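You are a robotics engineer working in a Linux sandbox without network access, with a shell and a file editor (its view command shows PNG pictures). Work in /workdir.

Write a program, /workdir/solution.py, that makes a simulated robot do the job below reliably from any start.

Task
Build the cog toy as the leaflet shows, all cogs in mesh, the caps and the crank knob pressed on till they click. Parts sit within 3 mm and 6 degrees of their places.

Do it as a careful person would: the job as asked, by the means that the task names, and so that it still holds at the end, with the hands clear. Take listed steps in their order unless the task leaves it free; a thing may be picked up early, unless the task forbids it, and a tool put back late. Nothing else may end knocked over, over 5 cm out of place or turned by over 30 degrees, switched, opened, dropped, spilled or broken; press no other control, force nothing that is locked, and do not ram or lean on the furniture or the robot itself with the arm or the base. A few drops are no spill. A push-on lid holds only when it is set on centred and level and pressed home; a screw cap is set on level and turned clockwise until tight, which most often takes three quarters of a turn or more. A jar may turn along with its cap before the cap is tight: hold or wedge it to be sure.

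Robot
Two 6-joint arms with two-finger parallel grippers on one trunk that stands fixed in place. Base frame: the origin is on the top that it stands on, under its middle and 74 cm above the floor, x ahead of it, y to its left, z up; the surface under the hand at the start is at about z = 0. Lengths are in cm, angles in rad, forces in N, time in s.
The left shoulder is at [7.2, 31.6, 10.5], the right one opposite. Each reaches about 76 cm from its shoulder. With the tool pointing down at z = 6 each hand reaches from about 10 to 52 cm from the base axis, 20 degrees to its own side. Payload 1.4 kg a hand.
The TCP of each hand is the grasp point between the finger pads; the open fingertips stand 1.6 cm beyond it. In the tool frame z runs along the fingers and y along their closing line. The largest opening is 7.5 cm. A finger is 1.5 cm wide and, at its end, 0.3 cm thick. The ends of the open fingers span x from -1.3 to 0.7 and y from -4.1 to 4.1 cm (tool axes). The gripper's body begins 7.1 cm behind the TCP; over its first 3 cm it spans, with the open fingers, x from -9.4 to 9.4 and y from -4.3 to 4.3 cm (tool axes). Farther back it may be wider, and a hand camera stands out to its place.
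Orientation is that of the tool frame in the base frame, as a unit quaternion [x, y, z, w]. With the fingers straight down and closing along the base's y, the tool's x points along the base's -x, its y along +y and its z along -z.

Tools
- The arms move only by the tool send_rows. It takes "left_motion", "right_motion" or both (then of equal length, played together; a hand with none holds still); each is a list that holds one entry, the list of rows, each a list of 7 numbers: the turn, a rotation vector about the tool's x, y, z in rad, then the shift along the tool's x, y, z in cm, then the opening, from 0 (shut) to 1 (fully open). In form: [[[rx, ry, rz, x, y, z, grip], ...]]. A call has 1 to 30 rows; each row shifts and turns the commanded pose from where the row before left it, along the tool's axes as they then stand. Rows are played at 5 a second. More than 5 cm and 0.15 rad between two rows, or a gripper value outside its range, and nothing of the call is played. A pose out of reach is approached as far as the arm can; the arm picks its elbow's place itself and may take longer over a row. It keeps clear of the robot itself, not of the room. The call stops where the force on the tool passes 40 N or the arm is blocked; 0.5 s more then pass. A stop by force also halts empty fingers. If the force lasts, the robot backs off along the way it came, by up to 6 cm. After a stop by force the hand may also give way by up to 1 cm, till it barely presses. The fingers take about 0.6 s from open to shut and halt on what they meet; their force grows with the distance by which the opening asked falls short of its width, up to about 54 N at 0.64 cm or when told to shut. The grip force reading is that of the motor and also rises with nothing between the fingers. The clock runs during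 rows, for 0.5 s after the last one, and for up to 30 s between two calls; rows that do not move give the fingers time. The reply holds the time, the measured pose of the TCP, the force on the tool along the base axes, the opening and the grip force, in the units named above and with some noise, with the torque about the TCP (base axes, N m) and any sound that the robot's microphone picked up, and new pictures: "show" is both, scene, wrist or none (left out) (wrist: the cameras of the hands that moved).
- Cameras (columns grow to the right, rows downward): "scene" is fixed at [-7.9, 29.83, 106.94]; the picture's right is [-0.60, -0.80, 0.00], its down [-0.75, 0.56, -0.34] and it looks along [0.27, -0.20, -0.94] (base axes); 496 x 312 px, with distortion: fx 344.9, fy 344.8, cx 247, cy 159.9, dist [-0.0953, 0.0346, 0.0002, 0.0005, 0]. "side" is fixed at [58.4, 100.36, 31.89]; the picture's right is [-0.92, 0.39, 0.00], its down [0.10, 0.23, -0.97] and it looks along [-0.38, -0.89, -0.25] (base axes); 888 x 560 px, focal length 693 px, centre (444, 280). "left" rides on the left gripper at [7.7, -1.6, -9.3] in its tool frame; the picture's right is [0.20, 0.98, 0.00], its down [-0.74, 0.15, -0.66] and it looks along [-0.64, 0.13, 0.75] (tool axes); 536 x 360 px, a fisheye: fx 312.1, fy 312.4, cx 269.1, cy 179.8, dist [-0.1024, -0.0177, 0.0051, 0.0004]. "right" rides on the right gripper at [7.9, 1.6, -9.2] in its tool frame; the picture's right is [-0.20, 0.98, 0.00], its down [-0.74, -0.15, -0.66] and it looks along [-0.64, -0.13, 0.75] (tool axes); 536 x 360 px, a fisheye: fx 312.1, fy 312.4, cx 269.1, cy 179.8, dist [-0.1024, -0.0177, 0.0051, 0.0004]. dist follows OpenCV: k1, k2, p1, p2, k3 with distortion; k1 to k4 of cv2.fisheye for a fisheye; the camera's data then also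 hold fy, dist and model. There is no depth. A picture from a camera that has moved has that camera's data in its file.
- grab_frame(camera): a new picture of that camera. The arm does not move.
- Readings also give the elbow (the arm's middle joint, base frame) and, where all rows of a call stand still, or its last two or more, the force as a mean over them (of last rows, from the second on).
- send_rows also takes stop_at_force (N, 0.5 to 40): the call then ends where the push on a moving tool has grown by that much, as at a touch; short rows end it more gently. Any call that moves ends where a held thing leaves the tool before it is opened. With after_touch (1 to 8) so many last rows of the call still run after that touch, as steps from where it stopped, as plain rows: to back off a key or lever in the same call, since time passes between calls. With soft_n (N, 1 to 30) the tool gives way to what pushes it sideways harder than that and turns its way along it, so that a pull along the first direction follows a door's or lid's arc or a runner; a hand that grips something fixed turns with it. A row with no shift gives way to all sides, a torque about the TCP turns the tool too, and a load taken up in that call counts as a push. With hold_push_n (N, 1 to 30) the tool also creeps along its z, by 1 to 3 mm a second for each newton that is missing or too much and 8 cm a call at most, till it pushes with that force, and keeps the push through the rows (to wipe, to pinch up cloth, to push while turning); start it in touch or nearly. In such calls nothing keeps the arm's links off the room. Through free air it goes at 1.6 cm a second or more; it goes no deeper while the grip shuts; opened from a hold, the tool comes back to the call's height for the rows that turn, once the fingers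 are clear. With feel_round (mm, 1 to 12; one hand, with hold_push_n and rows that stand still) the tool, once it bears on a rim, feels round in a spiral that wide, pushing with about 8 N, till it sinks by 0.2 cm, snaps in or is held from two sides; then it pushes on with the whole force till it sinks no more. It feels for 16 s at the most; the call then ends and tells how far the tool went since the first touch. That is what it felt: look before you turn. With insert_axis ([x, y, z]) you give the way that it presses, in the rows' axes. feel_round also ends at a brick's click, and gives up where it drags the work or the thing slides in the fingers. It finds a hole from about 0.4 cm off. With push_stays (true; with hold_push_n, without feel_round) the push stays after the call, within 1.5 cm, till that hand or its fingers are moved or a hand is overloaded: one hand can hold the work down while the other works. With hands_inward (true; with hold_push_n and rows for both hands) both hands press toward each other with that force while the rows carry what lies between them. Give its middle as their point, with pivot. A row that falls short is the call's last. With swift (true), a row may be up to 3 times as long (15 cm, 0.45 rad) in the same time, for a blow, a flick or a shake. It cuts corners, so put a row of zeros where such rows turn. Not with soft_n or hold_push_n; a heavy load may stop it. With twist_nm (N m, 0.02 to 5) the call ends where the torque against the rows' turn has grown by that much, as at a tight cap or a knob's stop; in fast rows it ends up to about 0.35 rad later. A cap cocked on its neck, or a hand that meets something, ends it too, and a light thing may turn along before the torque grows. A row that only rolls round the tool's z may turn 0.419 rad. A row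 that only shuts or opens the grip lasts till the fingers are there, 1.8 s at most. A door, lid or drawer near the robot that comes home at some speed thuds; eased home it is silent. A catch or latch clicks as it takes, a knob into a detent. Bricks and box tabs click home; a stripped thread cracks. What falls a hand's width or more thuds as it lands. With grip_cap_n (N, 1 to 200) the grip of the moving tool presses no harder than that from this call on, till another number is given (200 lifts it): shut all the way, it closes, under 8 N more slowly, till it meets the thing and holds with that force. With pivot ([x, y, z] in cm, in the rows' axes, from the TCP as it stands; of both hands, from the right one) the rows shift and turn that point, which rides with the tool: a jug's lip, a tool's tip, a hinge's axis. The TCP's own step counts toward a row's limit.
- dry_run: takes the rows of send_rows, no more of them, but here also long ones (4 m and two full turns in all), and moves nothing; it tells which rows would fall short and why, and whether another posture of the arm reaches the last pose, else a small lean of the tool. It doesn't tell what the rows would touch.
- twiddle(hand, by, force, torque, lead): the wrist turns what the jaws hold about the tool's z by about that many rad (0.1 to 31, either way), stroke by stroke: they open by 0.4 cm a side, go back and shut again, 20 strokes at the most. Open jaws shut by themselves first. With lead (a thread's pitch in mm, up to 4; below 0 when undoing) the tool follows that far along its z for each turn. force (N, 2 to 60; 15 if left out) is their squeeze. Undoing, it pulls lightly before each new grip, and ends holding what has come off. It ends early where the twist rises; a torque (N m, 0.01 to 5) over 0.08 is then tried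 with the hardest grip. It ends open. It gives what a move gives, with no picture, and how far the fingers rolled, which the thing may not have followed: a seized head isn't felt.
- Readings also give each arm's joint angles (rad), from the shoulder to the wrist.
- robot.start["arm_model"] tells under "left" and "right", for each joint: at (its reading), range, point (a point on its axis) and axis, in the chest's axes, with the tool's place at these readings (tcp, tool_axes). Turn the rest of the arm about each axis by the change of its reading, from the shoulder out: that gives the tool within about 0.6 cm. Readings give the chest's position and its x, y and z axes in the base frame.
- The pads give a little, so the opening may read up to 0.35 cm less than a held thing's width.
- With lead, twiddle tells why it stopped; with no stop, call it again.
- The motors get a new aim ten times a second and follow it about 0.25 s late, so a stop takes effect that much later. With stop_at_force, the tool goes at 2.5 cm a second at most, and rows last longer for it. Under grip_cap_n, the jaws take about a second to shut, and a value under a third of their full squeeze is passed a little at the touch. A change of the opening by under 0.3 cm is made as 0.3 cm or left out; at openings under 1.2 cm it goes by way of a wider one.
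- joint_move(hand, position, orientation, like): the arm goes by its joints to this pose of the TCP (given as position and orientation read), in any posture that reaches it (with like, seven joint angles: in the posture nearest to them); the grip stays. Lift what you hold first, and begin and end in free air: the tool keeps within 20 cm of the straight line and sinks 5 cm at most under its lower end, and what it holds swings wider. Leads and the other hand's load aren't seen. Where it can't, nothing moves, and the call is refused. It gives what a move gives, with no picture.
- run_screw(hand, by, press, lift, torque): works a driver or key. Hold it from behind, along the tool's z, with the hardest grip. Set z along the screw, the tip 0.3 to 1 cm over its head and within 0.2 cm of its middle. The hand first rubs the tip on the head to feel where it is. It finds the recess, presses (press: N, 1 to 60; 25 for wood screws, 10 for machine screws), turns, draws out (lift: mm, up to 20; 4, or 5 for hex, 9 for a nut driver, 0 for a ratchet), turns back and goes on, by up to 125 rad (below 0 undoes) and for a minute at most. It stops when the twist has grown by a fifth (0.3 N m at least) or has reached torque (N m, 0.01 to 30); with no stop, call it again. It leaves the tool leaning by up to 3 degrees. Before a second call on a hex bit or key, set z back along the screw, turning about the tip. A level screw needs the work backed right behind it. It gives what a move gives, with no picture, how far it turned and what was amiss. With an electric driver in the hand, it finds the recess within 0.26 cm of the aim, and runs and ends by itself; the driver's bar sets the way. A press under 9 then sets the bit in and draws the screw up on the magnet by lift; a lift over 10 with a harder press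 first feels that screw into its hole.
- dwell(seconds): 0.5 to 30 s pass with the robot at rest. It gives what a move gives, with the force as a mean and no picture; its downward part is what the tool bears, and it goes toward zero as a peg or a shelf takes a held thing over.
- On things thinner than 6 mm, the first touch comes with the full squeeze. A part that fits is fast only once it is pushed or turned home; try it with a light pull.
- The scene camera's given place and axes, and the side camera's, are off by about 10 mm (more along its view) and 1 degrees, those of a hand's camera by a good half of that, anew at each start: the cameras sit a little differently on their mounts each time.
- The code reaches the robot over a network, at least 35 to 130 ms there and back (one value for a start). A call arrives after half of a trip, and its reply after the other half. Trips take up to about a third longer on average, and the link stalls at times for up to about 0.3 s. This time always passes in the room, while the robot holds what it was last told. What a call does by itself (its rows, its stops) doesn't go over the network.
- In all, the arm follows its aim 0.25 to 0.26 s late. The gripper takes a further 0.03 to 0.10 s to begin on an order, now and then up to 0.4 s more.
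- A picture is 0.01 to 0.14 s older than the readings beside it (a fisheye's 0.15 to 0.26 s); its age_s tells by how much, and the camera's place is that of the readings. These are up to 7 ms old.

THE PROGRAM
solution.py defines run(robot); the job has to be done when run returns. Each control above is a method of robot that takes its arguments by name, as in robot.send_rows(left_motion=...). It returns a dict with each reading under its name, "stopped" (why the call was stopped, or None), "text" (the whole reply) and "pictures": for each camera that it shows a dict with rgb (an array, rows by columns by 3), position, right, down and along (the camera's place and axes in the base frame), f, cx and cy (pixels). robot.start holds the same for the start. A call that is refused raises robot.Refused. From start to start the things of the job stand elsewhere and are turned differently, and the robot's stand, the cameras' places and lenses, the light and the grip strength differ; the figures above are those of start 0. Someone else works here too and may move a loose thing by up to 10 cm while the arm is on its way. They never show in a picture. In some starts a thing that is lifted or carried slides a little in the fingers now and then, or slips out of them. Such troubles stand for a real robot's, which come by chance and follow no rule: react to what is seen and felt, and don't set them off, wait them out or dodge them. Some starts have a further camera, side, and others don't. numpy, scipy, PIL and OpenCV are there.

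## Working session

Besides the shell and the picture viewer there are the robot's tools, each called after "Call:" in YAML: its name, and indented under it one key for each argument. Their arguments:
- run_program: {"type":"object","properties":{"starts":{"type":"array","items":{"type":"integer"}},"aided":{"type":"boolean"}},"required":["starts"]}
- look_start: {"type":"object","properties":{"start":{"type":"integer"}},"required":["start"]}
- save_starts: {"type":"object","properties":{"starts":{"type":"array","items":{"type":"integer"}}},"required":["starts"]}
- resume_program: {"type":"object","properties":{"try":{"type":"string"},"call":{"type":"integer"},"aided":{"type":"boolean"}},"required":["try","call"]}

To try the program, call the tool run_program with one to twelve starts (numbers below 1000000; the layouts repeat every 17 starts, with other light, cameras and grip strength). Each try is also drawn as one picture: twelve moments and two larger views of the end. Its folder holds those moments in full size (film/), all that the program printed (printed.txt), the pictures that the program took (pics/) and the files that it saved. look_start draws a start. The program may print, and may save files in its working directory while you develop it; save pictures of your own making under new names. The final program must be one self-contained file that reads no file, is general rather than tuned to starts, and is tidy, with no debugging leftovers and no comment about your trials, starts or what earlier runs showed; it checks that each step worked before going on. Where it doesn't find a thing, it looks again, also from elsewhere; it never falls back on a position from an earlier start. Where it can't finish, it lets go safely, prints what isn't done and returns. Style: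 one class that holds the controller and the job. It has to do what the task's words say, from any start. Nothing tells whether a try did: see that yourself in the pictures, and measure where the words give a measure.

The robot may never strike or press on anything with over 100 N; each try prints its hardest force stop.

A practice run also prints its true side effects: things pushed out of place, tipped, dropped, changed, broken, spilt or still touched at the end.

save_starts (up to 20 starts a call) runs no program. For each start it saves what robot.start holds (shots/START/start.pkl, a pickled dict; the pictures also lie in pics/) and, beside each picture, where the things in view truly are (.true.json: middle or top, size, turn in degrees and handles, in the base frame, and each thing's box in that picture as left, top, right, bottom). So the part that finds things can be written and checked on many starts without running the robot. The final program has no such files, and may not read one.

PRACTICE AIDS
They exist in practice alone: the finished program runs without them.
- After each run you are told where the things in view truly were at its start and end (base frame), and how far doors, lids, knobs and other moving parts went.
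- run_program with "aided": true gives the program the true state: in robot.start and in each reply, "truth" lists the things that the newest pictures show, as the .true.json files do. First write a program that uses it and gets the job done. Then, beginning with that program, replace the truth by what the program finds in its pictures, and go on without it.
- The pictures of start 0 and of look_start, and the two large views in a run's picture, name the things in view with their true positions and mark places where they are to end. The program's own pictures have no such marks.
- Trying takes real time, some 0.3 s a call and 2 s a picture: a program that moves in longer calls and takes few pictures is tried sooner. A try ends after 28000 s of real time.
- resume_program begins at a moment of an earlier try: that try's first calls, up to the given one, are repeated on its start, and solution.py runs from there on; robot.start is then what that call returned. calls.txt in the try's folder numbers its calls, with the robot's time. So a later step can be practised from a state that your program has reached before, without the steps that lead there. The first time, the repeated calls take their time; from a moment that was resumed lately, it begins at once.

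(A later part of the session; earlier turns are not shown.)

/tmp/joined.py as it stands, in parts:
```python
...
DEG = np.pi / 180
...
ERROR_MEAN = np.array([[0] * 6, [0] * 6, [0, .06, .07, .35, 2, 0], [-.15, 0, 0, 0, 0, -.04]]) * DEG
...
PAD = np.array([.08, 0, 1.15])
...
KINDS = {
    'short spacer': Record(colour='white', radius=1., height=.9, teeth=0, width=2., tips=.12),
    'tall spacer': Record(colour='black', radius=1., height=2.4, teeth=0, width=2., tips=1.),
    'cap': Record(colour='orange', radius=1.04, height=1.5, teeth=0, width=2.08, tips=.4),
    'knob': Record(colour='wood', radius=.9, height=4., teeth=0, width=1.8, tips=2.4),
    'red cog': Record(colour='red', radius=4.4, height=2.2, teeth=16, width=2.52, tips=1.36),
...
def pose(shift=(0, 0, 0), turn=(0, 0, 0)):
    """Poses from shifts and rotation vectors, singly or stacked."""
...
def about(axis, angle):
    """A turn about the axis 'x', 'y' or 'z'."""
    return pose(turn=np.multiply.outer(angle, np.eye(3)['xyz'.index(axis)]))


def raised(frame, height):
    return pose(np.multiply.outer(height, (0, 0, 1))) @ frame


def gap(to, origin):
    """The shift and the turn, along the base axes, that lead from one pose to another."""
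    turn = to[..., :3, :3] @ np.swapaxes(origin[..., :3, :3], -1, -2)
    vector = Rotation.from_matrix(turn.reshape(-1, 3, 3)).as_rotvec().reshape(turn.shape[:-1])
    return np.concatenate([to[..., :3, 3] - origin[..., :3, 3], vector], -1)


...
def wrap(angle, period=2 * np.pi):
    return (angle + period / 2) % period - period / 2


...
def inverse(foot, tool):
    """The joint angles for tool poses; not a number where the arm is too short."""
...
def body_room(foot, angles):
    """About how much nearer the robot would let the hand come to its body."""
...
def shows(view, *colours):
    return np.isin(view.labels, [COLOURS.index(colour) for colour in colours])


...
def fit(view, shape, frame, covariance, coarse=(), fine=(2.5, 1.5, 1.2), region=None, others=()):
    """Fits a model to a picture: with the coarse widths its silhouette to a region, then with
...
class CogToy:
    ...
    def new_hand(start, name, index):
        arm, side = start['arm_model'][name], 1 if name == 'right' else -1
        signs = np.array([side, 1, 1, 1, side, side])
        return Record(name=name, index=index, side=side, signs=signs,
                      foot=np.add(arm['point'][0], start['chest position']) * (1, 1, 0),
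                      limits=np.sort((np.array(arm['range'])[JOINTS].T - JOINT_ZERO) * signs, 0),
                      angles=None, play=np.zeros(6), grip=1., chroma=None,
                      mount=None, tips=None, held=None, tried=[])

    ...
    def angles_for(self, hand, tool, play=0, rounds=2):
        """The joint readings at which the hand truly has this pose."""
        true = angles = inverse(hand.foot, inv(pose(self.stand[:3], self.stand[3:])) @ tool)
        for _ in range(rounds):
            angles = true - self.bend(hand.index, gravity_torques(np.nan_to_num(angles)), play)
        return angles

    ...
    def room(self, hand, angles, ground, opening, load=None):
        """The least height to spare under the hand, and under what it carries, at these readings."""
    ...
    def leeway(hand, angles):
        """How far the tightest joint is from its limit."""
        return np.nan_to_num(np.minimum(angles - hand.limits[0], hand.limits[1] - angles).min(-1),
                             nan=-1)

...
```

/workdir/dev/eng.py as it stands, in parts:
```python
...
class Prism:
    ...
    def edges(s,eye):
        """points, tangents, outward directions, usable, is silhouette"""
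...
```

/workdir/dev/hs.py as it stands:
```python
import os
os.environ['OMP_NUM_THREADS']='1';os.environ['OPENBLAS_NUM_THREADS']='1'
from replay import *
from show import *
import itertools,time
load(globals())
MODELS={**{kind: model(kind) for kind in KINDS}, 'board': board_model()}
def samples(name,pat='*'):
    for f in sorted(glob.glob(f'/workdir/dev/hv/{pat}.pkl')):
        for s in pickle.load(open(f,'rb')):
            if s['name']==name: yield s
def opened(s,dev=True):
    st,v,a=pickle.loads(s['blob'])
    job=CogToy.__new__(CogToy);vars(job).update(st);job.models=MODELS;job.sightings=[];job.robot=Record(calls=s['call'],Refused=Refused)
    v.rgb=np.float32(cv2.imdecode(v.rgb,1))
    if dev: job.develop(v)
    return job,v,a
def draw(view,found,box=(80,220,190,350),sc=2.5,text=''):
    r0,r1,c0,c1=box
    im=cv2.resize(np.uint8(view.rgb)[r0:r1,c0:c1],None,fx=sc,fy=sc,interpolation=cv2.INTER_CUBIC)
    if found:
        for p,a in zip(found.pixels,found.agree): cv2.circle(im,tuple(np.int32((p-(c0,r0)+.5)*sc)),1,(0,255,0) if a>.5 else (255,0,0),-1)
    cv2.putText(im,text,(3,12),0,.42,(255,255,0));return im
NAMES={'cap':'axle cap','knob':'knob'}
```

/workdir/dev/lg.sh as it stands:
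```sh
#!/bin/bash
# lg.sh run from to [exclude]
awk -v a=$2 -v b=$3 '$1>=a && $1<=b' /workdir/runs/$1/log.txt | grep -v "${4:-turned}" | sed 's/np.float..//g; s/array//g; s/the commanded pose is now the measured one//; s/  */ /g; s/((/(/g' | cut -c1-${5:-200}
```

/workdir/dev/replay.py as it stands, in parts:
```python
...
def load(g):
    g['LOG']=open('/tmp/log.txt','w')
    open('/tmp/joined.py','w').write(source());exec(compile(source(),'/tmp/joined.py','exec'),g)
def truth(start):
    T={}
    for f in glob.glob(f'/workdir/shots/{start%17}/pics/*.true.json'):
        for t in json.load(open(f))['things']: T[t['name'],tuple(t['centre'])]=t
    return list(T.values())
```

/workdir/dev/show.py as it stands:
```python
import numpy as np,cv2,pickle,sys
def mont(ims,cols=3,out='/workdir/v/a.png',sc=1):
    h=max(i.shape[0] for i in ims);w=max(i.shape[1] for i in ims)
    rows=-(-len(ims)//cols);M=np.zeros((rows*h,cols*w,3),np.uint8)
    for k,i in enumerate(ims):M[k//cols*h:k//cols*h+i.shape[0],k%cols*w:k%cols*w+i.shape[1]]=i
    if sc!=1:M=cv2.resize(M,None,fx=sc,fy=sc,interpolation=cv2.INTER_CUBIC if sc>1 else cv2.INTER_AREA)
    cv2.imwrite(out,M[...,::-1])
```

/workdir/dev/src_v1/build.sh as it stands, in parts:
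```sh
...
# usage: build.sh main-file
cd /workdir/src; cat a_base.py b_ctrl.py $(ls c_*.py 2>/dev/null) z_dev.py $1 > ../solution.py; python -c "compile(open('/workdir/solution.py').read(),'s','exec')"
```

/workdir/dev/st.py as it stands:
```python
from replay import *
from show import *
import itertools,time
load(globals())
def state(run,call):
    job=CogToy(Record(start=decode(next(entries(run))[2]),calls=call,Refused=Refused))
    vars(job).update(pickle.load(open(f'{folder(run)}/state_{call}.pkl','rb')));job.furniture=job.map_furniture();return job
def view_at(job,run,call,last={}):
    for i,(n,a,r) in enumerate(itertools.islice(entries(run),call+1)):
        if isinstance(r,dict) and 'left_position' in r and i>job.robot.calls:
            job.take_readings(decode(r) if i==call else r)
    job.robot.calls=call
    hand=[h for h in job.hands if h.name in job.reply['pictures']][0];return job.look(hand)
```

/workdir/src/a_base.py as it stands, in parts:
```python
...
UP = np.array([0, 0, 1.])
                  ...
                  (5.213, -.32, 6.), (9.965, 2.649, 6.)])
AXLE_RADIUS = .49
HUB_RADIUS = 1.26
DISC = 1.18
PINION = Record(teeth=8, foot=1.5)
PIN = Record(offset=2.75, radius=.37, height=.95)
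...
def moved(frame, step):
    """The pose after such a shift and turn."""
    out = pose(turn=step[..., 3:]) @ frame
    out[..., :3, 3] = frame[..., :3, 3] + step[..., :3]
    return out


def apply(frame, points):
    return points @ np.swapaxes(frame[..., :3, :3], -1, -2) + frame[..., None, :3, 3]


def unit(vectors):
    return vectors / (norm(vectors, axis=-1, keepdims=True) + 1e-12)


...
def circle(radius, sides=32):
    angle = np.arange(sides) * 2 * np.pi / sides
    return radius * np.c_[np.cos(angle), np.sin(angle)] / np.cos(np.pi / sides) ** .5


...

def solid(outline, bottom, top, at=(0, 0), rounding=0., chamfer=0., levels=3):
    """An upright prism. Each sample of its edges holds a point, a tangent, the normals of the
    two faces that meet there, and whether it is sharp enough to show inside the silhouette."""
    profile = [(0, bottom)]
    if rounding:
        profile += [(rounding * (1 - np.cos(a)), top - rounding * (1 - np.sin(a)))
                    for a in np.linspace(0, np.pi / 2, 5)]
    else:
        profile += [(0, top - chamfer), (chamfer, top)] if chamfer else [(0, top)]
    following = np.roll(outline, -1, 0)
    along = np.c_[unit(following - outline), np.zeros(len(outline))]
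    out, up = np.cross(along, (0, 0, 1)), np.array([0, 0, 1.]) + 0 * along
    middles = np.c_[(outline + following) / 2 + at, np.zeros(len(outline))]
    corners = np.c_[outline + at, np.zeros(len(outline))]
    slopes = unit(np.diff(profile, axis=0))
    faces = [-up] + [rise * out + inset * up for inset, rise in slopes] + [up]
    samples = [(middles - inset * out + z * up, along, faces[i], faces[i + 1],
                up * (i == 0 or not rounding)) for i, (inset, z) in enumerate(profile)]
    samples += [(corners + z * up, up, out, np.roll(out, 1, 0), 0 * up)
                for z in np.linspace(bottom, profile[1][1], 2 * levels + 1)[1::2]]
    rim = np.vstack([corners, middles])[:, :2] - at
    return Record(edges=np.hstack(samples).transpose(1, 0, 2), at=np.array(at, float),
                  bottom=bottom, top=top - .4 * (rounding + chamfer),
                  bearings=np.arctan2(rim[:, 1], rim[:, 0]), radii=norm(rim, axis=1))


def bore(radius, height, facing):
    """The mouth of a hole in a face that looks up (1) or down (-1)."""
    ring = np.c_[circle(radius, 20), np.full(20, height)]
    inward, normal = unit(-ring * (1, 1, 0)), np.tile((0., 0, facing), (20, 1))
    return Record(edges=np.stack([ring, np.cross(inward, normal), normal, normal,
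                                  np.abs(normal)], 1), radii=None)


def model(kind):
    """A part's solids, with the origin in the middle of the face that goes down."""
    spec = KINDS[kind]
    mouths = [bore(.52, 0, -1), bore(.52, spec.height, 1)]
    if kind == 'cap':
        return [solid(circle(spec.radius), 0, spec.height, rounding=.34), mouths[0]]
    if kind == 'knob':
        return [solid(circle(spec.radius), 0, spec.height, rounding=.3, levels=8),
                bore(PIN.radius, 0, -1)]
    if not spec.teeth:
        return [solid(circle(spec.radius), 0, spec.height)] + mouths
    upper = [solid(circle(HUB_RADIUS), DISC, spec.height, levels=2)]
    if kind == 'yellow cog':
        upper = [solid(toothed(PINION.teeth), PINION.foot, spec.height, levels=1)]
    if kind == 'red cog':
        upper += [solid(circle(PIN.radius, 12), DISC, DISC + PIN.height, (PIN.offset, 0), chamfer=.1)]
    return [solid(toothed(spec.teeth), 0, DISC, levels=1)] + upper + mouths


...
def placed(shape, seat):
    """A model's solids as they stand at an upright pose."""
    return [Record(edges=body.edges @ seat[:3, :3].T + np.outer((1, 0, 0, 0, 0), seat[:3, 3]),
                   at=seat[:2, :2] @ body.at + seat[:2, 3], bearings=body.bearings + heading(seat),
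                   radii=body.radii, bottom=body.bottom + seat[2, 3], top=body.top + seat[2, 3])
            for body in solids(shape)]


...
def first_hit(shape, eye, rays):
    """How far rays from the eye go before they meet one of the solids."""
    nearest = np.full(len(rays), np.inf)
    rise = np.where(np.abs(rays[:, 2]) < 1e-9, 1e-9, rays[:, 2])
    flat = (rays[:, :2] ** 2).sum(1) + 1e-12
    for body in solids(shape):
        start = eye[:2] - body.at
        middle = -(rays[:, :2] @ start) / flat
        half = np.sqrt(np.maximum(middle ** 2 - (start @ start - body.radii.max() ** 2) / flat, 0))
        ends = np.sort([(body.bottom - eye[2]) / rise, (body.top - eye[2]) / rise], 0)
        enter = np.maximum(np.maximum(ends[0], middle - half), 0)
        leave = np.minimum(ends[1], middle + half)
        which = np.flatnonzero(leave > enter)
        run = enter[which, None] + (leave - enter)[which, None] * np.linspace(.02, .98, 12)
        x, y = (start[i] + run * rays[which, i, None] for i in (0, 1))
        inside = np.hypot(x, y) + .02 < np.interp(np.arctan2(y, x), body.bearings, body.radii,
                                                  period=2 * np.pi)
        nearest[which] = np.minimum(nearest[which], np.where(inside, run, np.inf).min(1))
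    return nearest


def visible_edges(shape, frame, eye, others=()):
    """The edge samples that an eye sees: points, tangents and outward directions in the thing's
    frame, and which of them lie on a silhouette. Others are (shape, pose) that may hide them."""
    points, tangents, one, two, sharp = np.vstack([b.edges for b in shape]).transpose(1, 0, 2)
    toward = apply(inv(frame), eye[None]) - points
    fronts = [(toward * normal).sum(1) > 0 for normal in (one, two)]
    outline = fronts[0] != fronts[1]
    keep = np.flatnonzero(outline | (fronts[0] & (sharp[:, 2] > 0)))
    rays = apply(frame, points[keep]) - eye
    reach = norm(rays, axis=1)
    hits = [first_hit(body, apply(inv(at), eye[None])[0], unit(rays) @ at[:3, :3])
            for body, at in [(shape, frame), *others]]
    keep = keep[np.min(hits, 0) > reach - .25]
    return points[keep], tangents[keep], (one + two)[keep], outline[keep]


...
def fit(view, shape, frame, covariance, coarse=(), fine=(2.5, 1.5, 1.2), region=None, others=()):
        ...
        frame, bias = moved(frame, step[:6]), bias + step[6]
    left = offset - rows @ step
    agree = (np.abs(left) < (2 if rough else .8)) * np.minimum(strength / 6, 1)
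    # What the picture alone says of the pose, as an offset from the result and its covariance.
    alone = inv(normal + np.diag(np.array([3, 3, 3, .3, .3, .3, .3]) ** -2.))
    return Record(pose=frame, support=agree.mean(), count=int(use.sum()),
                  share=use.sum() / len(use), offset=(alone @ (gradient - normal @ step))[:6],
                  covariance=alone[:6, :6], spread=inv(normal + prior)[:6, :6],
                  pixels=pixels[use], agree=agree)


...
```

```bash
cd /workdir/dev; cat > t_ext.py <<'EOF'
from replay import *
for s in range(17):
    T=truth(s);st=pickle.load(open(f'/workdir/shots/{s}/start.pkl','rb'))
    feet=np.array([np.add(st['arm_model'][h]['point'][0],st['chest position'])[:2] for h in('left','right')])
    out=[]
    for t in T:
        d=np.linalg.norm(feet-t['centre'][:2],axis=1);c=np.linalg.norm(t['centre'][:2])
        if d.min()<13 or d.min()>52 or c<11: out.append(f"{t['name'].replace('axle ','')} {t['centre'][:2]} d={d.min():.1f}"+(f" c={c:.1f}" if c<11 else '')+(f" yaw={t['yaw']}" if 'knob' in t['name'] else ''))
    print(s,len(T),feet[0].round(1),'; '.join(out))
EOF
python t_ext.py; grep -c "slipped" ../runs/01[24]_*/printed.txt; cat t_plan.py
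```

```text
0 16 [ 6. 30.] short spacer [4.2, 8.7] d=21.4 c=9.7
1 16 [ 6. 30.] 
2 16 [ 6. 30.] short spacer [11.9, 23.5] d=8.8; short spacer [14.3, -29.1] d=8.4
3 16 [ 6. 30.] 
4 16 [ 6. 30.] 
5 16 [ 6. 30.] tall spacer [7.4, -8.1] d=21.9 c=11.0; purple cog [53.2, -52.7] d=52.4
6 16 [ 6. 30.] red cog [66.0, -43.9] d=61.6; short spacer [7.6, 7.2] d=22.9 c=10.5; green cog [55.4, -50.9] d=53.6; blue cog [15.2, 23.6] d=11.2; short spacer [58.6, -31.1] d=52.6; cap [67.5, -24.6] d=61.7
7 16 [ 6. 30.] green cog [59.9, -29.3] d=53.9; cap [49.0, -0.6] d=52.1
8 16 [ 6. 30.] cap [8.2, 0.5] d=29.6 c=8.2
9 16 [ 6. 30.] tall spacer [16.7, 33.6] d=11.3; short spacer [16.6, 23.3] d=12.5; cap [11.7, -21.1] d=10.6
10 16 [ 6. 30.] short spacer [52.9, -54.5] d=52.9; short spacer [16.0, -29.6] d=10.0; cap [15.7, 23.6] d=11.6
11 16 [ 6. 30.] blue cog [15.2, 21.1] d=12.8; cap [14.8, -29.7] d=8.8
12 16 [ 6. 30.] green cog [16.9, -23.2] d=12.9
13 16 [ 6. 30.] 
14 16 [ 6. 30.] tall spacer [54.5, -1.8] d=56.1; cap [13.1, 23.9] d=9.4
15 16 [ 6. 30.] 
16 16 [ 6. 30.] 
../runs/012_start3/printed.txt:0
../runs/012_start4/printed.txt:0
../runs/012_start9/printed.txt:0
../runs/014_start0/printed.txt:0
../runs/014_start1/printed.txt:0
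../runs/014_start10/printed.txt:0
../runs/014_start11/printed.txt:1
../runs/014_start12/printed.txt:0
../runs/014_start13/printed.txt:0
../runs/014_start14/printed.txt:0
../runs/014_start2/printed.txt:0
../runs/014_start5/printed.txt:3
../runs/014_start6/printed.txt:0
../runs/014_start7/printed.txt:1
../runs/014_start8/printed.txt:0
from replay import *
import time
load(globals())
def things(start):
    T={}
    for s in (start,start+17):
        for f in glob.glob(f'/workdir/shots/{s}/pics/*.true.json'):
            for t in json.load(open(f))['things']: T[t['name'],round(t['centre'][0]),round(t['centre'][1])]=t
        if s==start and len(T)>=18:break
    return list(T.values())
class Fake(CogToy):
    rows=0;moves=0
    def play_rows(s,hand,readings=(),still=0,**o):
        readings=np.reshape(readings,(-1,4,4));s.rows+=len(readings)+still+2.5;s.robot.calls+=1
        if len(readings):
            q=inverse(hand.foot,readings);assert np.isfinite(q).all() and s.leeway(hand,q).min()>-.01,('limit',q)
            hand.reading=readings[-1];hand.angles=q[-1]
        hand.opening=hand.grip*7.5 or s.width
        if hand.held: hand.held.pose=s.tool(hand)@hand.held.in_hand
        s.reply={hand.name+"_force":0,"time":s.rows/5}
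    def look(s,hand):return Record(hand=hand)
    def measure_loose(s,v,part):s.width=KINDS[part.kind].width;s.moves+=1;return True
    def measure_held(s,v,p):pass
    def register(s,*a):pass
    def locate_board(s,v):return s.board.pose
    def sits(s,v,p):return True
    def press(s,*a):return True
    def reaches(s,h,path):return body_room(h.foot,path).min()>-.5
def make(start,rng):
    st=pickle.load(open(f'/workdir/shots/{start}/start.pkl','rb'))
    job=Fake(Record(start=st,calls=0,checkpoint=lambda j:0,Refused=Refused))
    T=things(start)
    for t in T:
        n=t['name'].replace('axle ','').replace('crank ','');c=np.array(t['centre'])*(1,1,0)
        if n=='cog board':job.board=Record(pose=pose(c,t['yaw']*DEG*UP))
        elif n=='leaflet':
            F=pose(c,(t['yaw']+90)*DEG*UP)@pose((-8.7,0,0));job.leaflet=F;job.furniture=job.map_furniture()
        elif n in KINDS:
            if any(p.kind==n and norm(middle_of(n,p.pose)[:2]-c[:2])<2 for p in job.parts):continue
            job.parts.append(Record(kind=n,pose=resting(n,c,t['yaw']*DEG,np.pi/2*(n=='knob')),odd=False,looks=5,mark=None,seat=None,in_hand=None,tried=[],votes=0))
    need=[s.kind for s in STEPS]
    for p in job.parts:need.remove(p.kind)
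    for n in need:
        room=cv2.distanceTransform(np.uint8(job.heights()<.3),cv2.DIST_L2,5)*CELL
        while True:
            c=np.array([rng.uniform(5,55),rng.uniform(-60,60),0])
            if height_at(room,c)>KINDS[n].radius+3 and min(norm(c-h.foot) for h in job.hands)<55:break
        job.parts.append(Record(kind=n,pose=resting(n,c,rng.uniform(0,6.3),np.pi/2*(n=='knob')),odd=False,looks=5,mark=None,seat=None,in_hand=None,tried=[],votes=0))
    for h in job.hands:
        h.angles=job.angles_for(h,job.stance(h,-45,19));h.reading=forward(h.foot,h.angles)
    return job,need
if __name__=='__main__':
  for start in map(int,sys.argv[1:]):
    LOG=open(f'/tmp/plan{start}.txt','w');job,need=make(start,np.random.default_rng(start));t=time.time()
    job.run();print(start,'invented',need,'leaflet',job.leaflet is not None,'picks',job.moves,'robot s',round(job.rows/5),'cpu',round(time.time()-t),flush=True)
```

```bash
cd /workdir/dev; cat > t_near.py <<'EOF'
from st import *
job=state('014_start2',105);job.errors=np.array([ERROR_MEAN,ERROR_MEAN]);job.stand*=0
def fam(spot,tips=.15):
    yaw,tilt,side=(e.ravel() for e in np.meshgrid(np.arange(48)*np.pi/24,np.array([-28,-25,-20,-12,0,10,20,30,37,44])*DEG,np.array([-25,-20,-15,-10,0,10,15,20,25])*DEG))
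    return pose((*spot,.6))@about('z',yaw)@about('x',side)@about('y',np.pi-tilt)@pose(-PAD),yaw,tilt,side
for spot in((14.3,-29.1),(11.9,23.5),(13.1,23.9)):
    tools,yaw,tilt,side=fam(spot);print(spot)
    job.parts=[];ground=job.furniture
    for h in job.hands:
        q=np.array([job.angles_for(h,raised(tools,z)) for z in(0,2)]);ok=job.leeway(h,q).min(0)>2*DEG;q=np.nan_to_num(q)
        body=body_room(h.foot,q).min(0);room=job.room(h,q,ground,3.4).min(0)
        for s in np.unique(np.abs(side)):
            m=ok&(np.abs(side)==s)&(room>-.7)
            if m.any():
                i=np.argsort(-np.where(m,body,-99))[:3]
                print('  ',h.name,'side',round(s/DEG),m.sum(),[(round(body[k],1),round(wrap(yaw[k])/DEG),round(tilt[k]/DEG),round(side[k]/DEG),round(room[k],1)) for k in i if m[k]])
EOF
python t_near.py | sed 's/np.float64//g'; ls t_self*; cat t_self3.py 2>/dev/null | head -60
```

```text
(14.3, -29.1)
   left side 10 18 [((19.7), -120, 44, -10, (-0.5)), ((18.0), -112, 44, -10, (-0.5)), ((17.7), -105, 37, -10, (-0.5))]
   left side 15 18 [((18.9), -112, 44, -15, (-0.7)), ((17.1), -105, 44, -15, (-0.7)), ((17.1), -97, 37, -15, (-0.6))]
   left side 20 2 [((15.1), -38, 20, -20, (-0.7)), ((15.0), -30, 20, -20, (-0.7))]
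   right side 0 34 [((-0.6), 67, -25, 0, (-0.1)), ((-0.6), -60, -28, 0, (-0.5)), ((-0.8), 75, -28, 0, (-0.5))]
   right side 10 126 [((0.8), 45, -25, 10, (-0.7)), ((0.7), -38, -25, -10, (-0.7)), ((0.6), 52, -25, 10, (-0.7))]
   right side 15 133 [((0.8), 38, -20, 15, (-0.6)), ((0.7), -30, -20, -15, (-0.6)), ((0.7), 45, -20, 15, (-0.6))]
   right side 20 134 [((1.1), -22, -20, -20, (-0.7)), ((1.1), 38, -20, 20, (-0.7)), ((1.0), -30, -20, -20, (-0.7))]
   right side 25 29 [((-0.3), -45, 0, -25, (-0.7)), ((-0.3), 52, 0, 25, (-0.7)), ((-0.3), 60, 0, 25, (-0.7))]
(11.9, 23.5)
   left side 0 91 [((0.4), 7, -28, 0, (-0.5)), ((0.0), -105, -25, 0, (-0.7)), ((-0.0), 15, -28, 0, (-0.5))]
   left side 10 149 [((1.2), -8, -25, 10, (-0.7)), ((1.2), -90, -25, -10, (-0.7)), ((1.0), 0, -25, 10, (-0.7))]
   left side 15 146 [((1.2), -15, -20, 15, (-0.6)), ((1.2), -82, -20, -15, (-0.6)), ((1.1), -8, -20, 15, (-0.6))]
   left side 20 140 [((1.5), -75, -20, -20, (-0.7)), ((1.5), -15, -20, 20, (-0.7)), ((1.5), -82, -20, -20, (-0.7))]
   left side 25 30 [((0.1), -97, 0, -25, (-0.7)), ((0.1), 0, 0, 25, (-0.7)), ((0.1), 7, 0, 25, (-0.7))]
   right side 0 21 [((16.4), -30, -28, 0, (-0.5)), ((16.3), 150, 44, 0, (-0.2)), ((15.9), 142, 44, 0, (-0.2))]
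   right side 10 70 [((17.2), 142, 44, 10, (-0.5)), ((16.8), -15, -25, 10, (-0.7)), ((16.8), -8, -12, 10, (-0.3))]
   right side 15 96 [((17.3), 135, 44, 15, (-0.7)), ((17.0), 0, -20, 15, (-0.6)), ((16.8), -8, -20, 15, (-0.6))]
   right side 20 47 [((15.1), 0, -12, 20, (-0.6)), ((14.9), 7, -12, 20, (-0.6)), ((14.7), 15, -12, 20, (-0.6))]
   right side 25 12 [((12.4), 15, 0, 25, (-0.7)), ((12.1), 22, 0, 25, (-0.7)), ((12.1), 38, 0, 25, (-0.7))]
(13.1, 23.9)
   left side 0 130 [((0.9), 15, -28, 0, (-0.5)), ((0.8), -97, -28, 0, (-0.5)), ((0.6), -90, -28, 0, (-0.5))]
   left side 10 191 [((1.8), -82, -25, -10, (-0.7)), ((1.7), 0, -25, 10, (-0.7)), ((1.5), 7, -25, 10, (-0.7))]
   left side 15 161 [((1.8), -75, -20, -15, (-0.6)), ((1.7), -8, -20, 15, (-0.6)), ((1.7), 0, -20, 15, (-0.6))]
   left side 20 145 [((2.1), -8, -20, 20, (-0.7)), ((2.1), -75, -20, -20, (-0.7)), ((2.0), 0, -20, 20, (-0.7))]
   left side 25 31 [((0.7), -90, 0, -25, (-0.7)), ((0.7), 7, 0, 25, (-0.7)), ((0.7), 15, 0, 25, (-0.7))]
   right side 0 32 [((17.5), -30, -28, 0, (-0.5)), ((17.5), -30, -25, 0, (-0.1)), ((17.4), 150, 44, 0, (-0.2))]
   right side 10 75 [((17.9), -15, -25, 10, (-0.7)), ((17.7), 135, 44, 10, (-0.5)), ((17.7), -15, -20, 10, (-0.4))]
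   right side 15 92 [((17.9), -8, -20, 15, (-0.6)), ((17.8), 128, 44, 15, (-0.7)), ((17.2), -15, -20, 15, (-0.6))]
   right side 20 40 [((16.0), 0, -12, 20, (-0.6)), ((15.7), 7, -12, 20, (-0.6)), ((15.4), -8, -12, 20, (-0.6))]
   right side 25 9 [((13.2), 15, 0, 25, (-0.7)), ((13.0), 7, 0, 25, (-0.7)), ((13.0), 22, 0, 25, (-0.7))]
t_self.py
t_self2.py
t_self3.py
t_self4.py
t_self5.py
from t_self2 import *
from show import *
ims=[]
ok=(y==1)&(w==1);n=HP.shape[1]
def plot(groups,x0,z0):
    im=np.full((500,500,3),255,np.uint8)
    for k in range(-20,40,5):
        cv2.line(im,(int((k-x0)*16),0),(int((k-x0)*16),500),(210,210,210) if k else (0,0,0));cv2.line(im,(0,500-int((k-z0)*16)),(500,500-int((k-z0)*16)),(210,210,210) if k else (0,0,0))
    for (a,b),c in groups:
        for u,v in zip(a.ravel(),b.ravel()):cv2.circle(im,(int((u-x0)*16),500-int((v-z0)*16)),1,c,-1)
    return im
parts=[(P[:,:n-12],(0,0,0)),(P[:,n-12:n-3],(255,0,0)),(P[:,n-3:],(0,160,0)),(W,(0,0,255))]
ims.append(plot([((norm(p[ok][...,:2],axis=-1),p[ok][...,2]),c) for p,c in parts],-1,-1))
ims.append(plot([((p[ok][...,0][np.abs(p[ok][...,1])<2.5],p[ok][...,2][np.abs(p[ok][...,1])<2.5]),c) for p,c in parts],-12,-1))
R=inv(F[0]);loc=[(p@R[:,:3,:3].transpose(0,2,1)+R[:,None,:3,3]+(0,0,10.51),c) for p,c in parts]
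ims.append(plot([((norm(p[ok][...,:2],axis=-1),p[ok][...,2]),c) for p,c in loc],-1,-1))
ims.append(plot([((p[ok][...,0][np.abs(p[ok][...,1])<2.5],p[ok][...,2][np.abs(p[ok][...,1])<2.5]),c) for p,c in loc],-5,-1))
mont(ims,2)
```

```bash
cd /workdir/dev; cat > t_self6.py <<'EOF'
from st import *
d=pickle.load(open('/workdir/runs/013_start3/dry.pkl','rb'))
job=state('012_start3',274);H={h.name:h for h in job.hands}
rows=[]
for n,own,tool,grip,text in d:
    h=H[n];q=inverse(h.foot,tool)
    if 'short' in text and 'meet' not in text: continue
    if 'row 2' in text or 'row 1 ' in text: continue
    rows.append((own,body_room(h.foot,q),'short' not in text,grip,norm(tool[:2,3]-h.foot[:2]),tool[2,3]))
R=np.array(rows,float)
for own in(1,0):
  for lo in np.arange(-2.5,3,.5):
    m=(R[:,0]==own)&(R[:,1]>=lo)&(R[:,1]<lo+.5);print(own,lo,m.sum(),round(R[m,2].mean(),2) if m.any() else '')
import collections
print(collections.Counter(t.split('(')[1].split(';')[0].split(': ')[1] for *_,t in d if '(' in t).most_common(8))
EOF
python t_self6.py; python - <<'EOF'
import pickle
st=pickle.load(open('/workdir/shots/2/start.pkl','rb'))
print(st['arm_model']['right']['range'])
EOF
```

```text
1 -2.5 94 0.02
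1 -2.0 76 0.03
1 -1.5 92 0.13
1 -1.0 64 0.22
1 -0.5 82 0.49
1 0.0 89 0.52
1 0.5 69 0.59
1 1.0 72 0.74
1 1.5 61 0.79
1 2.0 52 0.79
1 2.5 43 0.84
0 -2.5 44 0.0
0 -2.0 32 0.0
0 -1.5 39 0.03
0 -1.0 64 0.11
0 -0.5 56 0.2
0 0.0 82 0.38
0 0.5 47 0.51
0 1.0 53 0.64
0 1.5 53 0.58
0 2.0 66 0.59
0 2.5 56 0.73
[("the arm would meet the robot's body", 1418), ('joint 6 at its end ', 93), ('joint 4 at its end ', 22), ('the arm would meet the other arm', 13), ('joint 4, 6 at its end ', 9)]
[[-2.58309, 3.01942], [-1.53589, 2.05949], [0.0, 0.0], [0.03491, 3.05433], [-1.53589, 1.53589], [0.03491, 3.10669], [-2.05949, 2.05949]]
```

```bash
cd /workdir/dev; ./lg.sh 014_start7 150 215 "turned\|glide\| dry" 170 | head -50; ./lg.sh 014_start11 0 400 "turned\|glide\| dry\|travel" 150 | grep -B3 -A8 slipped
```

```text
151 == green cog 2 free ([ 34.7 , -23.92, 0. ]), 'upright', (0.1)) right board tilts 0 0
152 travel right [ 34.78 -23.9 6.46] way 1 rows 4 2.14 1.2
153 hover (0.82), 165, ([-0.07, -0.03, 0.01, -0. , -0. , -0. ]), ([0.03, 0.01, 0.06])) [0. 0.]
156 gripped 2.44
157 == green cog 2 held ([ 34.5 , -23.94, 3.05]), 'upright', (0.1)) right board tilts 1 0
158 travel right [24.89 -3.68 10.59] way 1 rows 7 1.01 0.83
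160 held [(0.73), 119, ([-0.02, -0.03, -0.04, 0. , 0. , 0.02])), (0.73), 119, ([-0.01, -0.03, -0.06, 0. , 0. , 0.02]))]
160 board 0.83 264 [-0.01 0.03 -0.03 0. 0. 0. ] [0.01 0.01 0.03]
167 board 0.79 487 [-0.03 0. 0. -0. 0. 0. ] [0.01 0.01 0.02]
167 check (0.81), 156, ([-0.01, -0.02, 0.06, 0. , -0. , -0. ]))
167 == yellow cog 1 free ([ 2.08, 14.37, 0. ]), 'upright', (0.3)) left board tilts 0 0
168 travel right [ 19.43 -43.43 14. ] way 1 rows 15 2.56 1.2
170 travel left [ 2.16 14.35 6.6 ] way 1 rows 14 3.0 1.2
171 hover (0.89), 215, ([ 0.1 , -0.1 , 0.07, -0. , -0. , -0. ]), ([0.02, 0.01, 0.04])) [2.65 1.51]
175 gripped 4.74
176 REPLY {'stopped': 'stopped in row 5 (left hand): the held thing left the tool; '} opening 0.0
177 TROUBLE the yellow cog slipped out of the fingers
177 == search yellow cog
178 travel left [ 2.16 19.1 14. ] way 1 rows 11 3.09 1.2
179 new yellow cog [ 2.22 13.99 1.4 ] upright 0.77 False
179 == yellow cog 1 free ([ 2.22, 13.99, 0.05]), 'upright', (0.4)) left board tilts 0 0
180 travel left [ 2.14 14.01 6.65] way 1 rows 15 3.05 1.2
181 hover (0.87), 216, ([-0.01, 0.06, 0.04, -0. , 0. , 0. ]), ([0.02, 0.01, 0.05])) [0.85 0.4 ]
184 gripped 4.74
185 == yellow cog 1 held ([ 2.24, 14.2 , 3.19]), 'upright', (0.2)) left board tilts 1 0
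185 travel left [28.67 1.11 11.29] way 5 rows False -0.4 1.04
185 TROUBLE there is no clear way
185 == yellow cog 1 held ([ 2.24, 14.2 , 3.19]), 'upright', (0.2)) left board tilts 1 0
185 travel left [28.54 1.03 11.29] way 5 rows False -0.4 1.04
185 TROUBLE there is no clear way
185 == yellow cog 1 held ([ 2.24, 14.2 , 3.19]), 'upright', (0.3)) left board tilts 1 0
185 travel left [28.64 1.19 11.29] way 5 rows False -0.4 1.04
185 TROUBLE there is no clear way
185 == yellow cog 1 held ([ 2.24, 14.2 , 3.19]), 'upright', (0.3)) left board tilts 1 0
185 travel left [28.65 1.07 11.29] way 5 rows False -0.4 1.04
185 TROUBLE there is no clear way
185 == yellow cog 1 held ([ 2.24, 14.2 , 3.19]), 'upright', (0.4)) left board tilts 1 0
185 travel left [28.5 1.05 11.29] way 5 rows False -0.4 1.04
185 TROUBLE there is no clear way
185 == yellow cog 1 held ([ 2.24, 14.2 , 3.19]), 'upright', (0.7)) left board tilts 1 0
185 travel left [28.61 1.21 11.29] way 5 rows False -0.4 1.04
185 TROUBLE there is no clear way
185 == yellow cog 1 held ([ 2.24, 14.2 , 3.19]), 'upright', (0.8)) left board tilts 1 0
185 travel left [28.48 1.09 11.29] way 5 rows False -0.4 1.04
185 TROUBLE there is no clear way
185 == yellow cog 1 held ([ 2.24, 14.2 , 3.19]), 'upright', (0.9)) left board tilts 1 0
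185 travel left [28.58 1.02 11.29] way 5 rows False -0.4 1.04
185 TROUBLE there is no clear way
185 == yellow cog 1 held ([ 2.24, 14.2 , 3.19]), 'upright', (2.6)) left [10.5 13.5 0. ] tilts 1 0
186 travel left [10.57 13.44 6.69] way 1 rows 21 1.2 1.04
161 gripped 2.47
162 == green cog 2 held ([ 16.23, -44.71, 3.19]), 'upright', (0.0)) right board tilts 0 0
165 REPLY {'stopped': 'stopped in row 5 (right hand): the held thing left the tool; '} opening 0.0
166 TROUBLE the green cog slipped out of the fingers
166 == search green cog
168 new green cog [ 16.93 -44.64 1.13] upright 0.9 False
168 == green cog 2 free ([ 16.93, -44.64, 0.03]), 'upright', (0.1)) right board tilts 0 0
170 hover (0.82), 161, ([ 0.01, -0.01, 0.03, -0. , -0. , 0. ]), ([0.01, 0.03, 0.05])) [0. 0.]
173 gripped 2.47
174 == green cog 2 held ([ 16.87, -44.57, 3.22]), 'upright', (0.1)) right board tilts 0 0
178 held [(0.79), 117, ([ 0.03, -0.08, -0.05, 0.01, -0.02, -0.01])), (0.8), 116, ([ 0.04, -0.08, -0.09, 0.01, -0.03, -0.01]))]
178 board 0.84 460 [-0.04 0.01 -0.08 -0. 0. 0. ] [0.01 0.01 0.01]
```

```bash
cd /workdir/dev; cat > t_h2.py <<'EOF'
from hs import *
ims=[]
want={('014_start14',103),('014_start14',88),('012_start4',55),('014_start12',53),('014_start5',134),('014_start2',75),('014_start0',105),('014_start8',88)}
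for run in sorted({w[0] for w in want}):
  for s in samples('measure_held',run):
    if (run,s['call']) not in want: continue
    job,view,(part,)=opened(s)
    spec, tool = KINDS[part.kind], job.tool(view.hand)
    axes = np.kron(np.eye(2), tool[:3, :3])
    steady = np.array([.15, .04, .1, .012, .015 + .05 * part.odd, .05 * bool(spec.teeth)])
    for coarse,fine in(((6,3),(2.5,1.5,1.2)),((),(4,2.5,1.5,1.2))):
        f=fit(view,job.models[part.kind],part.pose,axes*steady**2@axes.T,coarse,fine,region=shows(view,spec.colour))
        ims.append(draw(view,f,(110,190,235,310),4,f"{run[4:]} {s['call']} {f.support:.2f}"))
        print(run,s['call'],round(f.support,2),gap(f.pose,part.pose)@axes)
mont(ims,4)
EOF
python t_h2.py
```

```text
012_start4 55 0.54 [-0.05 -0.01 -0.1  -0.    0.   -0.  ]
012_start4 55 0.96 [-0.1  -0.07 -0.12  0.   -0.02 -0.  ]
014_start0 105 0.79 [-0.07  0.11 -0.1   0.01 -0.03 -0.  ]
014_start0 105 0.78 [-0.06  0.11 -0.11  0.01 -0.03 -0.  ]
014_start12 53 0.51 [-0.04  0.07  0.01 -0.    0.01  0.  ]
014_start12 53 0.56 [-0.02  0.12 -0.    0.    0.01  0.  ]
014_start14 88 0.69 [-0.08  0.09  0.1   0.01  0.01 -0.  ]
014_start14 88 0.71 [-0.08  0.09  0.1   0.01  0.01 -0.  ]
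014_start14 103 0.39 [-0.04  0.03  0.    0.   -0.01 -0.  ]
014_start14 103 0.8 [-0.13  0.12  0.08  0.01 -0.04 -0.  ]
014_start2 75 0.66 [ 0.03  0.07  0.08  0.   -0.01 -0.  ]
014_start2 75 0.69 [ 0.04  0.06  0.07 -0.    0.01  0.  ]
014_start5 134 0.5 [ 0.03  0.06  0.03  0.    0.12 -0.  ]
014_start5 134 0.66 [-0.1   0.07  0.13  0.01 -0.07  0.  ]
014_start8 88 0.59 [-0.04 -0.04  0.11 -0.    0.01  0.  ]
014_start8 88 0.66 [-0.04 -0.04  0.11 -0.01  0.01  0.  ]
```

View /workdir/v/a.png

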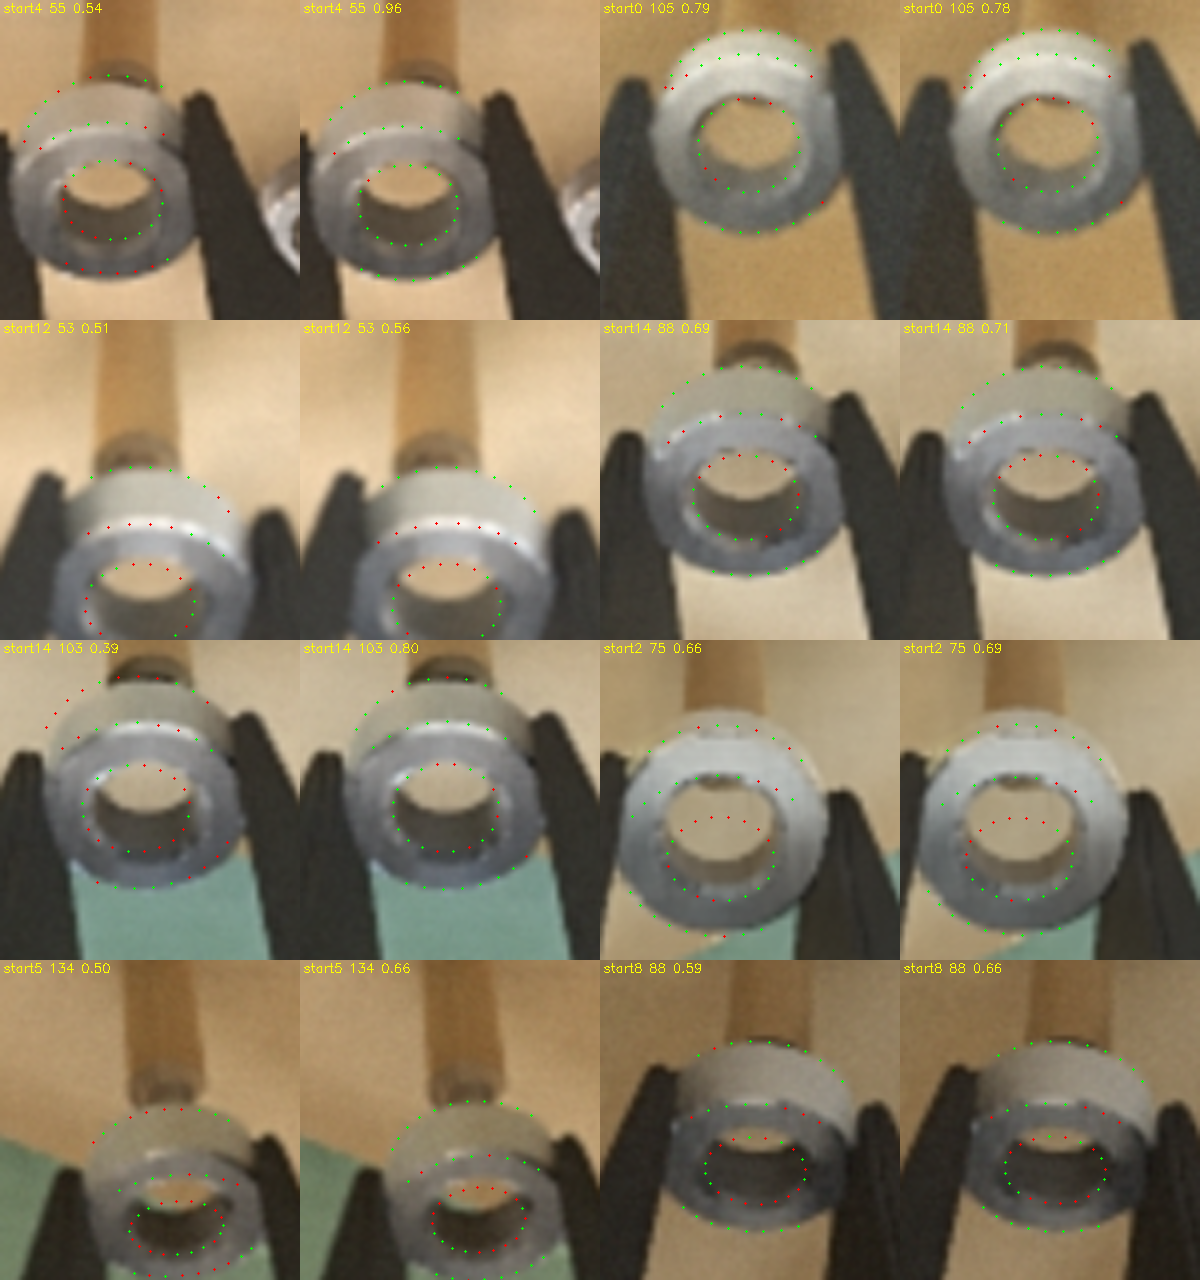

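```bash
cd /workdir; cp -r src dev/src_v2; cd src; python - <<'EOF'
import re
def sub(f,a,b,n=1):
    s=open(f).read();assert s.count(a)>=1,(f,a);assert n==0 or s.count(a)==n,(f,a,s.count(a));open(f,'w').write(s.replace(a,b))
A='a_base.py'
sub(A,"def solid(outline, bottom, top, at=(0, 0), rounding=0., chamfer=0., levels=3):","def solid(outline, bottom, top, at=(0, 0), rounding=0., chamfer=0., levels=3, hole=0.):")
sub(A,"at=np.array(at, float),\n                  bottom","at=np.array(at, float), hole=hole,\n                  bottom")
sub(A,'''def bore(radius, height, facing):
    """The mouth of a hole in a face that looks up (1) or down (-1)."""
    ring = np.c_[circle(radius, 20), np.full(20, height)]
    inward, normal = unit(-ring * (1, 1, 0)), np.tile((0., 0, facing), (20, 1))
    return Record(edges=np.stack([ring, np.cross(inward, normal), normal, normal,
                                  np.abs(normal)], 1), radii=None)
''','''def mouth(radius, height):
    """The edge of a hole, which shows wherever no solid hides it."""
    ring = np.c_[circle(radius, 20), np.full(20, height)]
    return Record(edges=np.stack([ring, unit(np.cross(ring, UP)), 0 * ring, 0 * ring, UP + 0 * ring], 1),
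                  radii=None)
''')
sub(A,"mouths = [bore(.52, 0, -1), bore(.52, spec.height, 1)]","mouths = [mouth(BORE, 0), mouth(BORE, spec.height)]")
sub(A,"bore(PIN.radius, 0, -1)]","mouth(PIN.radius, 0)]")
sub(A,"return [solid(circle(spec.radius), 0, spec.height)] + mouths","return [solid(circle(spec.radius), 0, spec.height, hole=BORE)] + mouths")
sub(A,"AXLE_RADIUS = .49\n","AXLE_RADIUS = .49\nBORE = .53\n")
sub(A,"radii=body.radii, bottom=body.bottom + seat[2, 3], top=body.top + seat[2, 3])","radii=body.radii, hole=body.hole, bottom=body.bottom + seat[2, 3],\n                   top=body.top + seat[2, 3])")
sub(A,'''        inside = np.hypot(x, y) + .02 < np.interp(np.arctan2(y, x), body.bearings, body.radii,
                                                  period=2 * np.pi)
''','''        rim = np.interp(np.arctan2(y, x), body.bearings, body.radii, period=2 * np.pi)
        inside = (np.hypot(x, y) + .02 < rim) & (np.hypot(x, y) > 1.04 * body.hole)
''')
sub(A,'''def visible_edges(''','''def in_sight(points, eye, things):
    """Which points none of these things, given as (shape, pose), hides from the eye."""
    rays = points - eye
    hits = [first_hit(shape, apply(inv(at), eye[None])[0], unit(rays) @ at[:3, :3])
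            for shape, at in things]
    return np.min(hits, 0) > norm(rays, axis=1) - .25


def visible_edges(''')
sub(A,'''frame, and which of them lie on a silhouette. Others are (shape, pose) that may hide them."""''','''frame, and which of them lie on a silhouette."""''')
sub(A,"fronts = [(toward * normal).sum(1) > 0 for","fronts = [(toward * normal).sum(1) >= 0 for")
sub(A,'''    rays = apply(frame, points[keep]) - eye
    reach = norm(rays, axis=1)
    hits = [first_hit(body, apply(inv(at), eye[None])[0], unit(rays) @ at[:3, :3])
            for body, at in [(shape, frame), *others]]
    keep = keep[np.min(hits, 0) > reach - .25]
''','''    keep = keep[in_sight(apply(frame, points[keep]), eye, [(shape, frame), *others])]
''')
sub(A,"pixels=pixels[use], agree=agree)","outline=(agree @ edges[3][use]) / max(edges[3][use].sum(), 1),\n                  pixels=pixels[use], agree=agree)")
EOF
cd ../dev; cat >> hs.py <<'EOF'
EOF
cat > t_h2.py <<'EOF'
from hs import *
ims=[]
want={('014_start14',103),('014_start14',88),('012_start4',55),('014_start12',53),('014_start5',134),('014_start2',75),('014_start0',105),('014_start8',88)}
for run in sorted({w[0] for w in want}):
  for s in samples('measure_held',run):
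    if (run,s['call']) not in want: continue
    job,view,(part,)=opened(s)
    spec, tool = KINDS[part.kind], job.tool(view.hand)
    axes = np.kron(np.eye(2), tool[:3, :3])
    steady = np.array([.15, .06, .1, .012, .015, .05 * bool(spec.teeth)])
    f=fit(view,job.models[part.kind],part.pose,axes*steady**2@axes.T,(),(4,2.5,1.5,1.2))
    ims.append(draw(view,f,(110,190,235,310),4,f"{run[4:]} {s['call']} {f.support:.2f}"))
    print(run,s['call'],round(f.support,2),gap(f.pose,part.pose)@axes,end=' | ')
    t=time.time();mid=pose((0,0,spec.height/2))
    starts=[moved(part.pose@mid,axes@[x,0,z,0,r,0])@inv(mid) for x,z in((0,0),(.35,0),(-.35,0),(0,.35),(0,.7)) for r in(0,.25,-.25)]
    wide=steady+(.1,0,.1,0,.1,0)
    F=[fit(view,job.models[part.kind],p,axes*wide**2@axes.T,(),(4,2.5,1.5,1.2)) for p in starts]
    f=max(filter(None,F),key=lambda f:f.support)
    ims.append(draw(view,f,(110,190,235,310),4,f"{f.support:.2f}"));print(round(f.support,2),gap(f.pose,part.pose)@axes,round(time.time()-t,2))
mont(ims,4)
EOF
python t_h2.py
```

```text
012_start4 55 0.85 [-0.12 -0.08 -0.08 -0.   -0.02  0.  ] | 0.83 [-0.22 -0.09  0.   -0.   -0.07  0.  ] 0.03
014_start0 105 0.71 [-0.06  0.11 -0.11  0.01 -0.03 -0.  ] | 0.79 [-0.09  0.09 -0.15  0.   -0.1  -0.  ] 0.03
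014_start12 53 0.53 [-0.05  0.14  0.04  0.    0.02  0.  ] | 0.8 [-0.08  0.14  0.04  0.   -0.07 -0.  ] 0.03
014_start14 88 0.76 [-0.07  0.1   0.09  0.    0.01 -0.  ] | 0.75 [-0.16  0.09  0.14  0.01 -0.09  0.  ] 0.03
014_start14 103 0.71 [-0.11  0.12  0.05  0.01 -0.03 -0.  ] | 0.79 [-0.29  0.09  0.24  0.01 -0.09  0.  ] 0.03
014_start2 75 0.61 [ 0.02  0.06  0.1  -0.    0.    0.  ] | 0.8 [ 0.21 -0.03 -0.22 -0.01 -0.36 -0.  ] 0.03
014_start5 134 0.6 [-0.05  0.09  0.11  0.   -0.02 -0.  ] | 0.76 [-0.39  0.04  0.37  0.   -0.26 -0.  ] 0.03
014_start8 88 0.56 [-0.02 -0.03  0.08 -0.    0.    0.  ] | 0.71 [-0.24 -0.01  0.34 -0.   -0.09 -0.  ] 0.03
```

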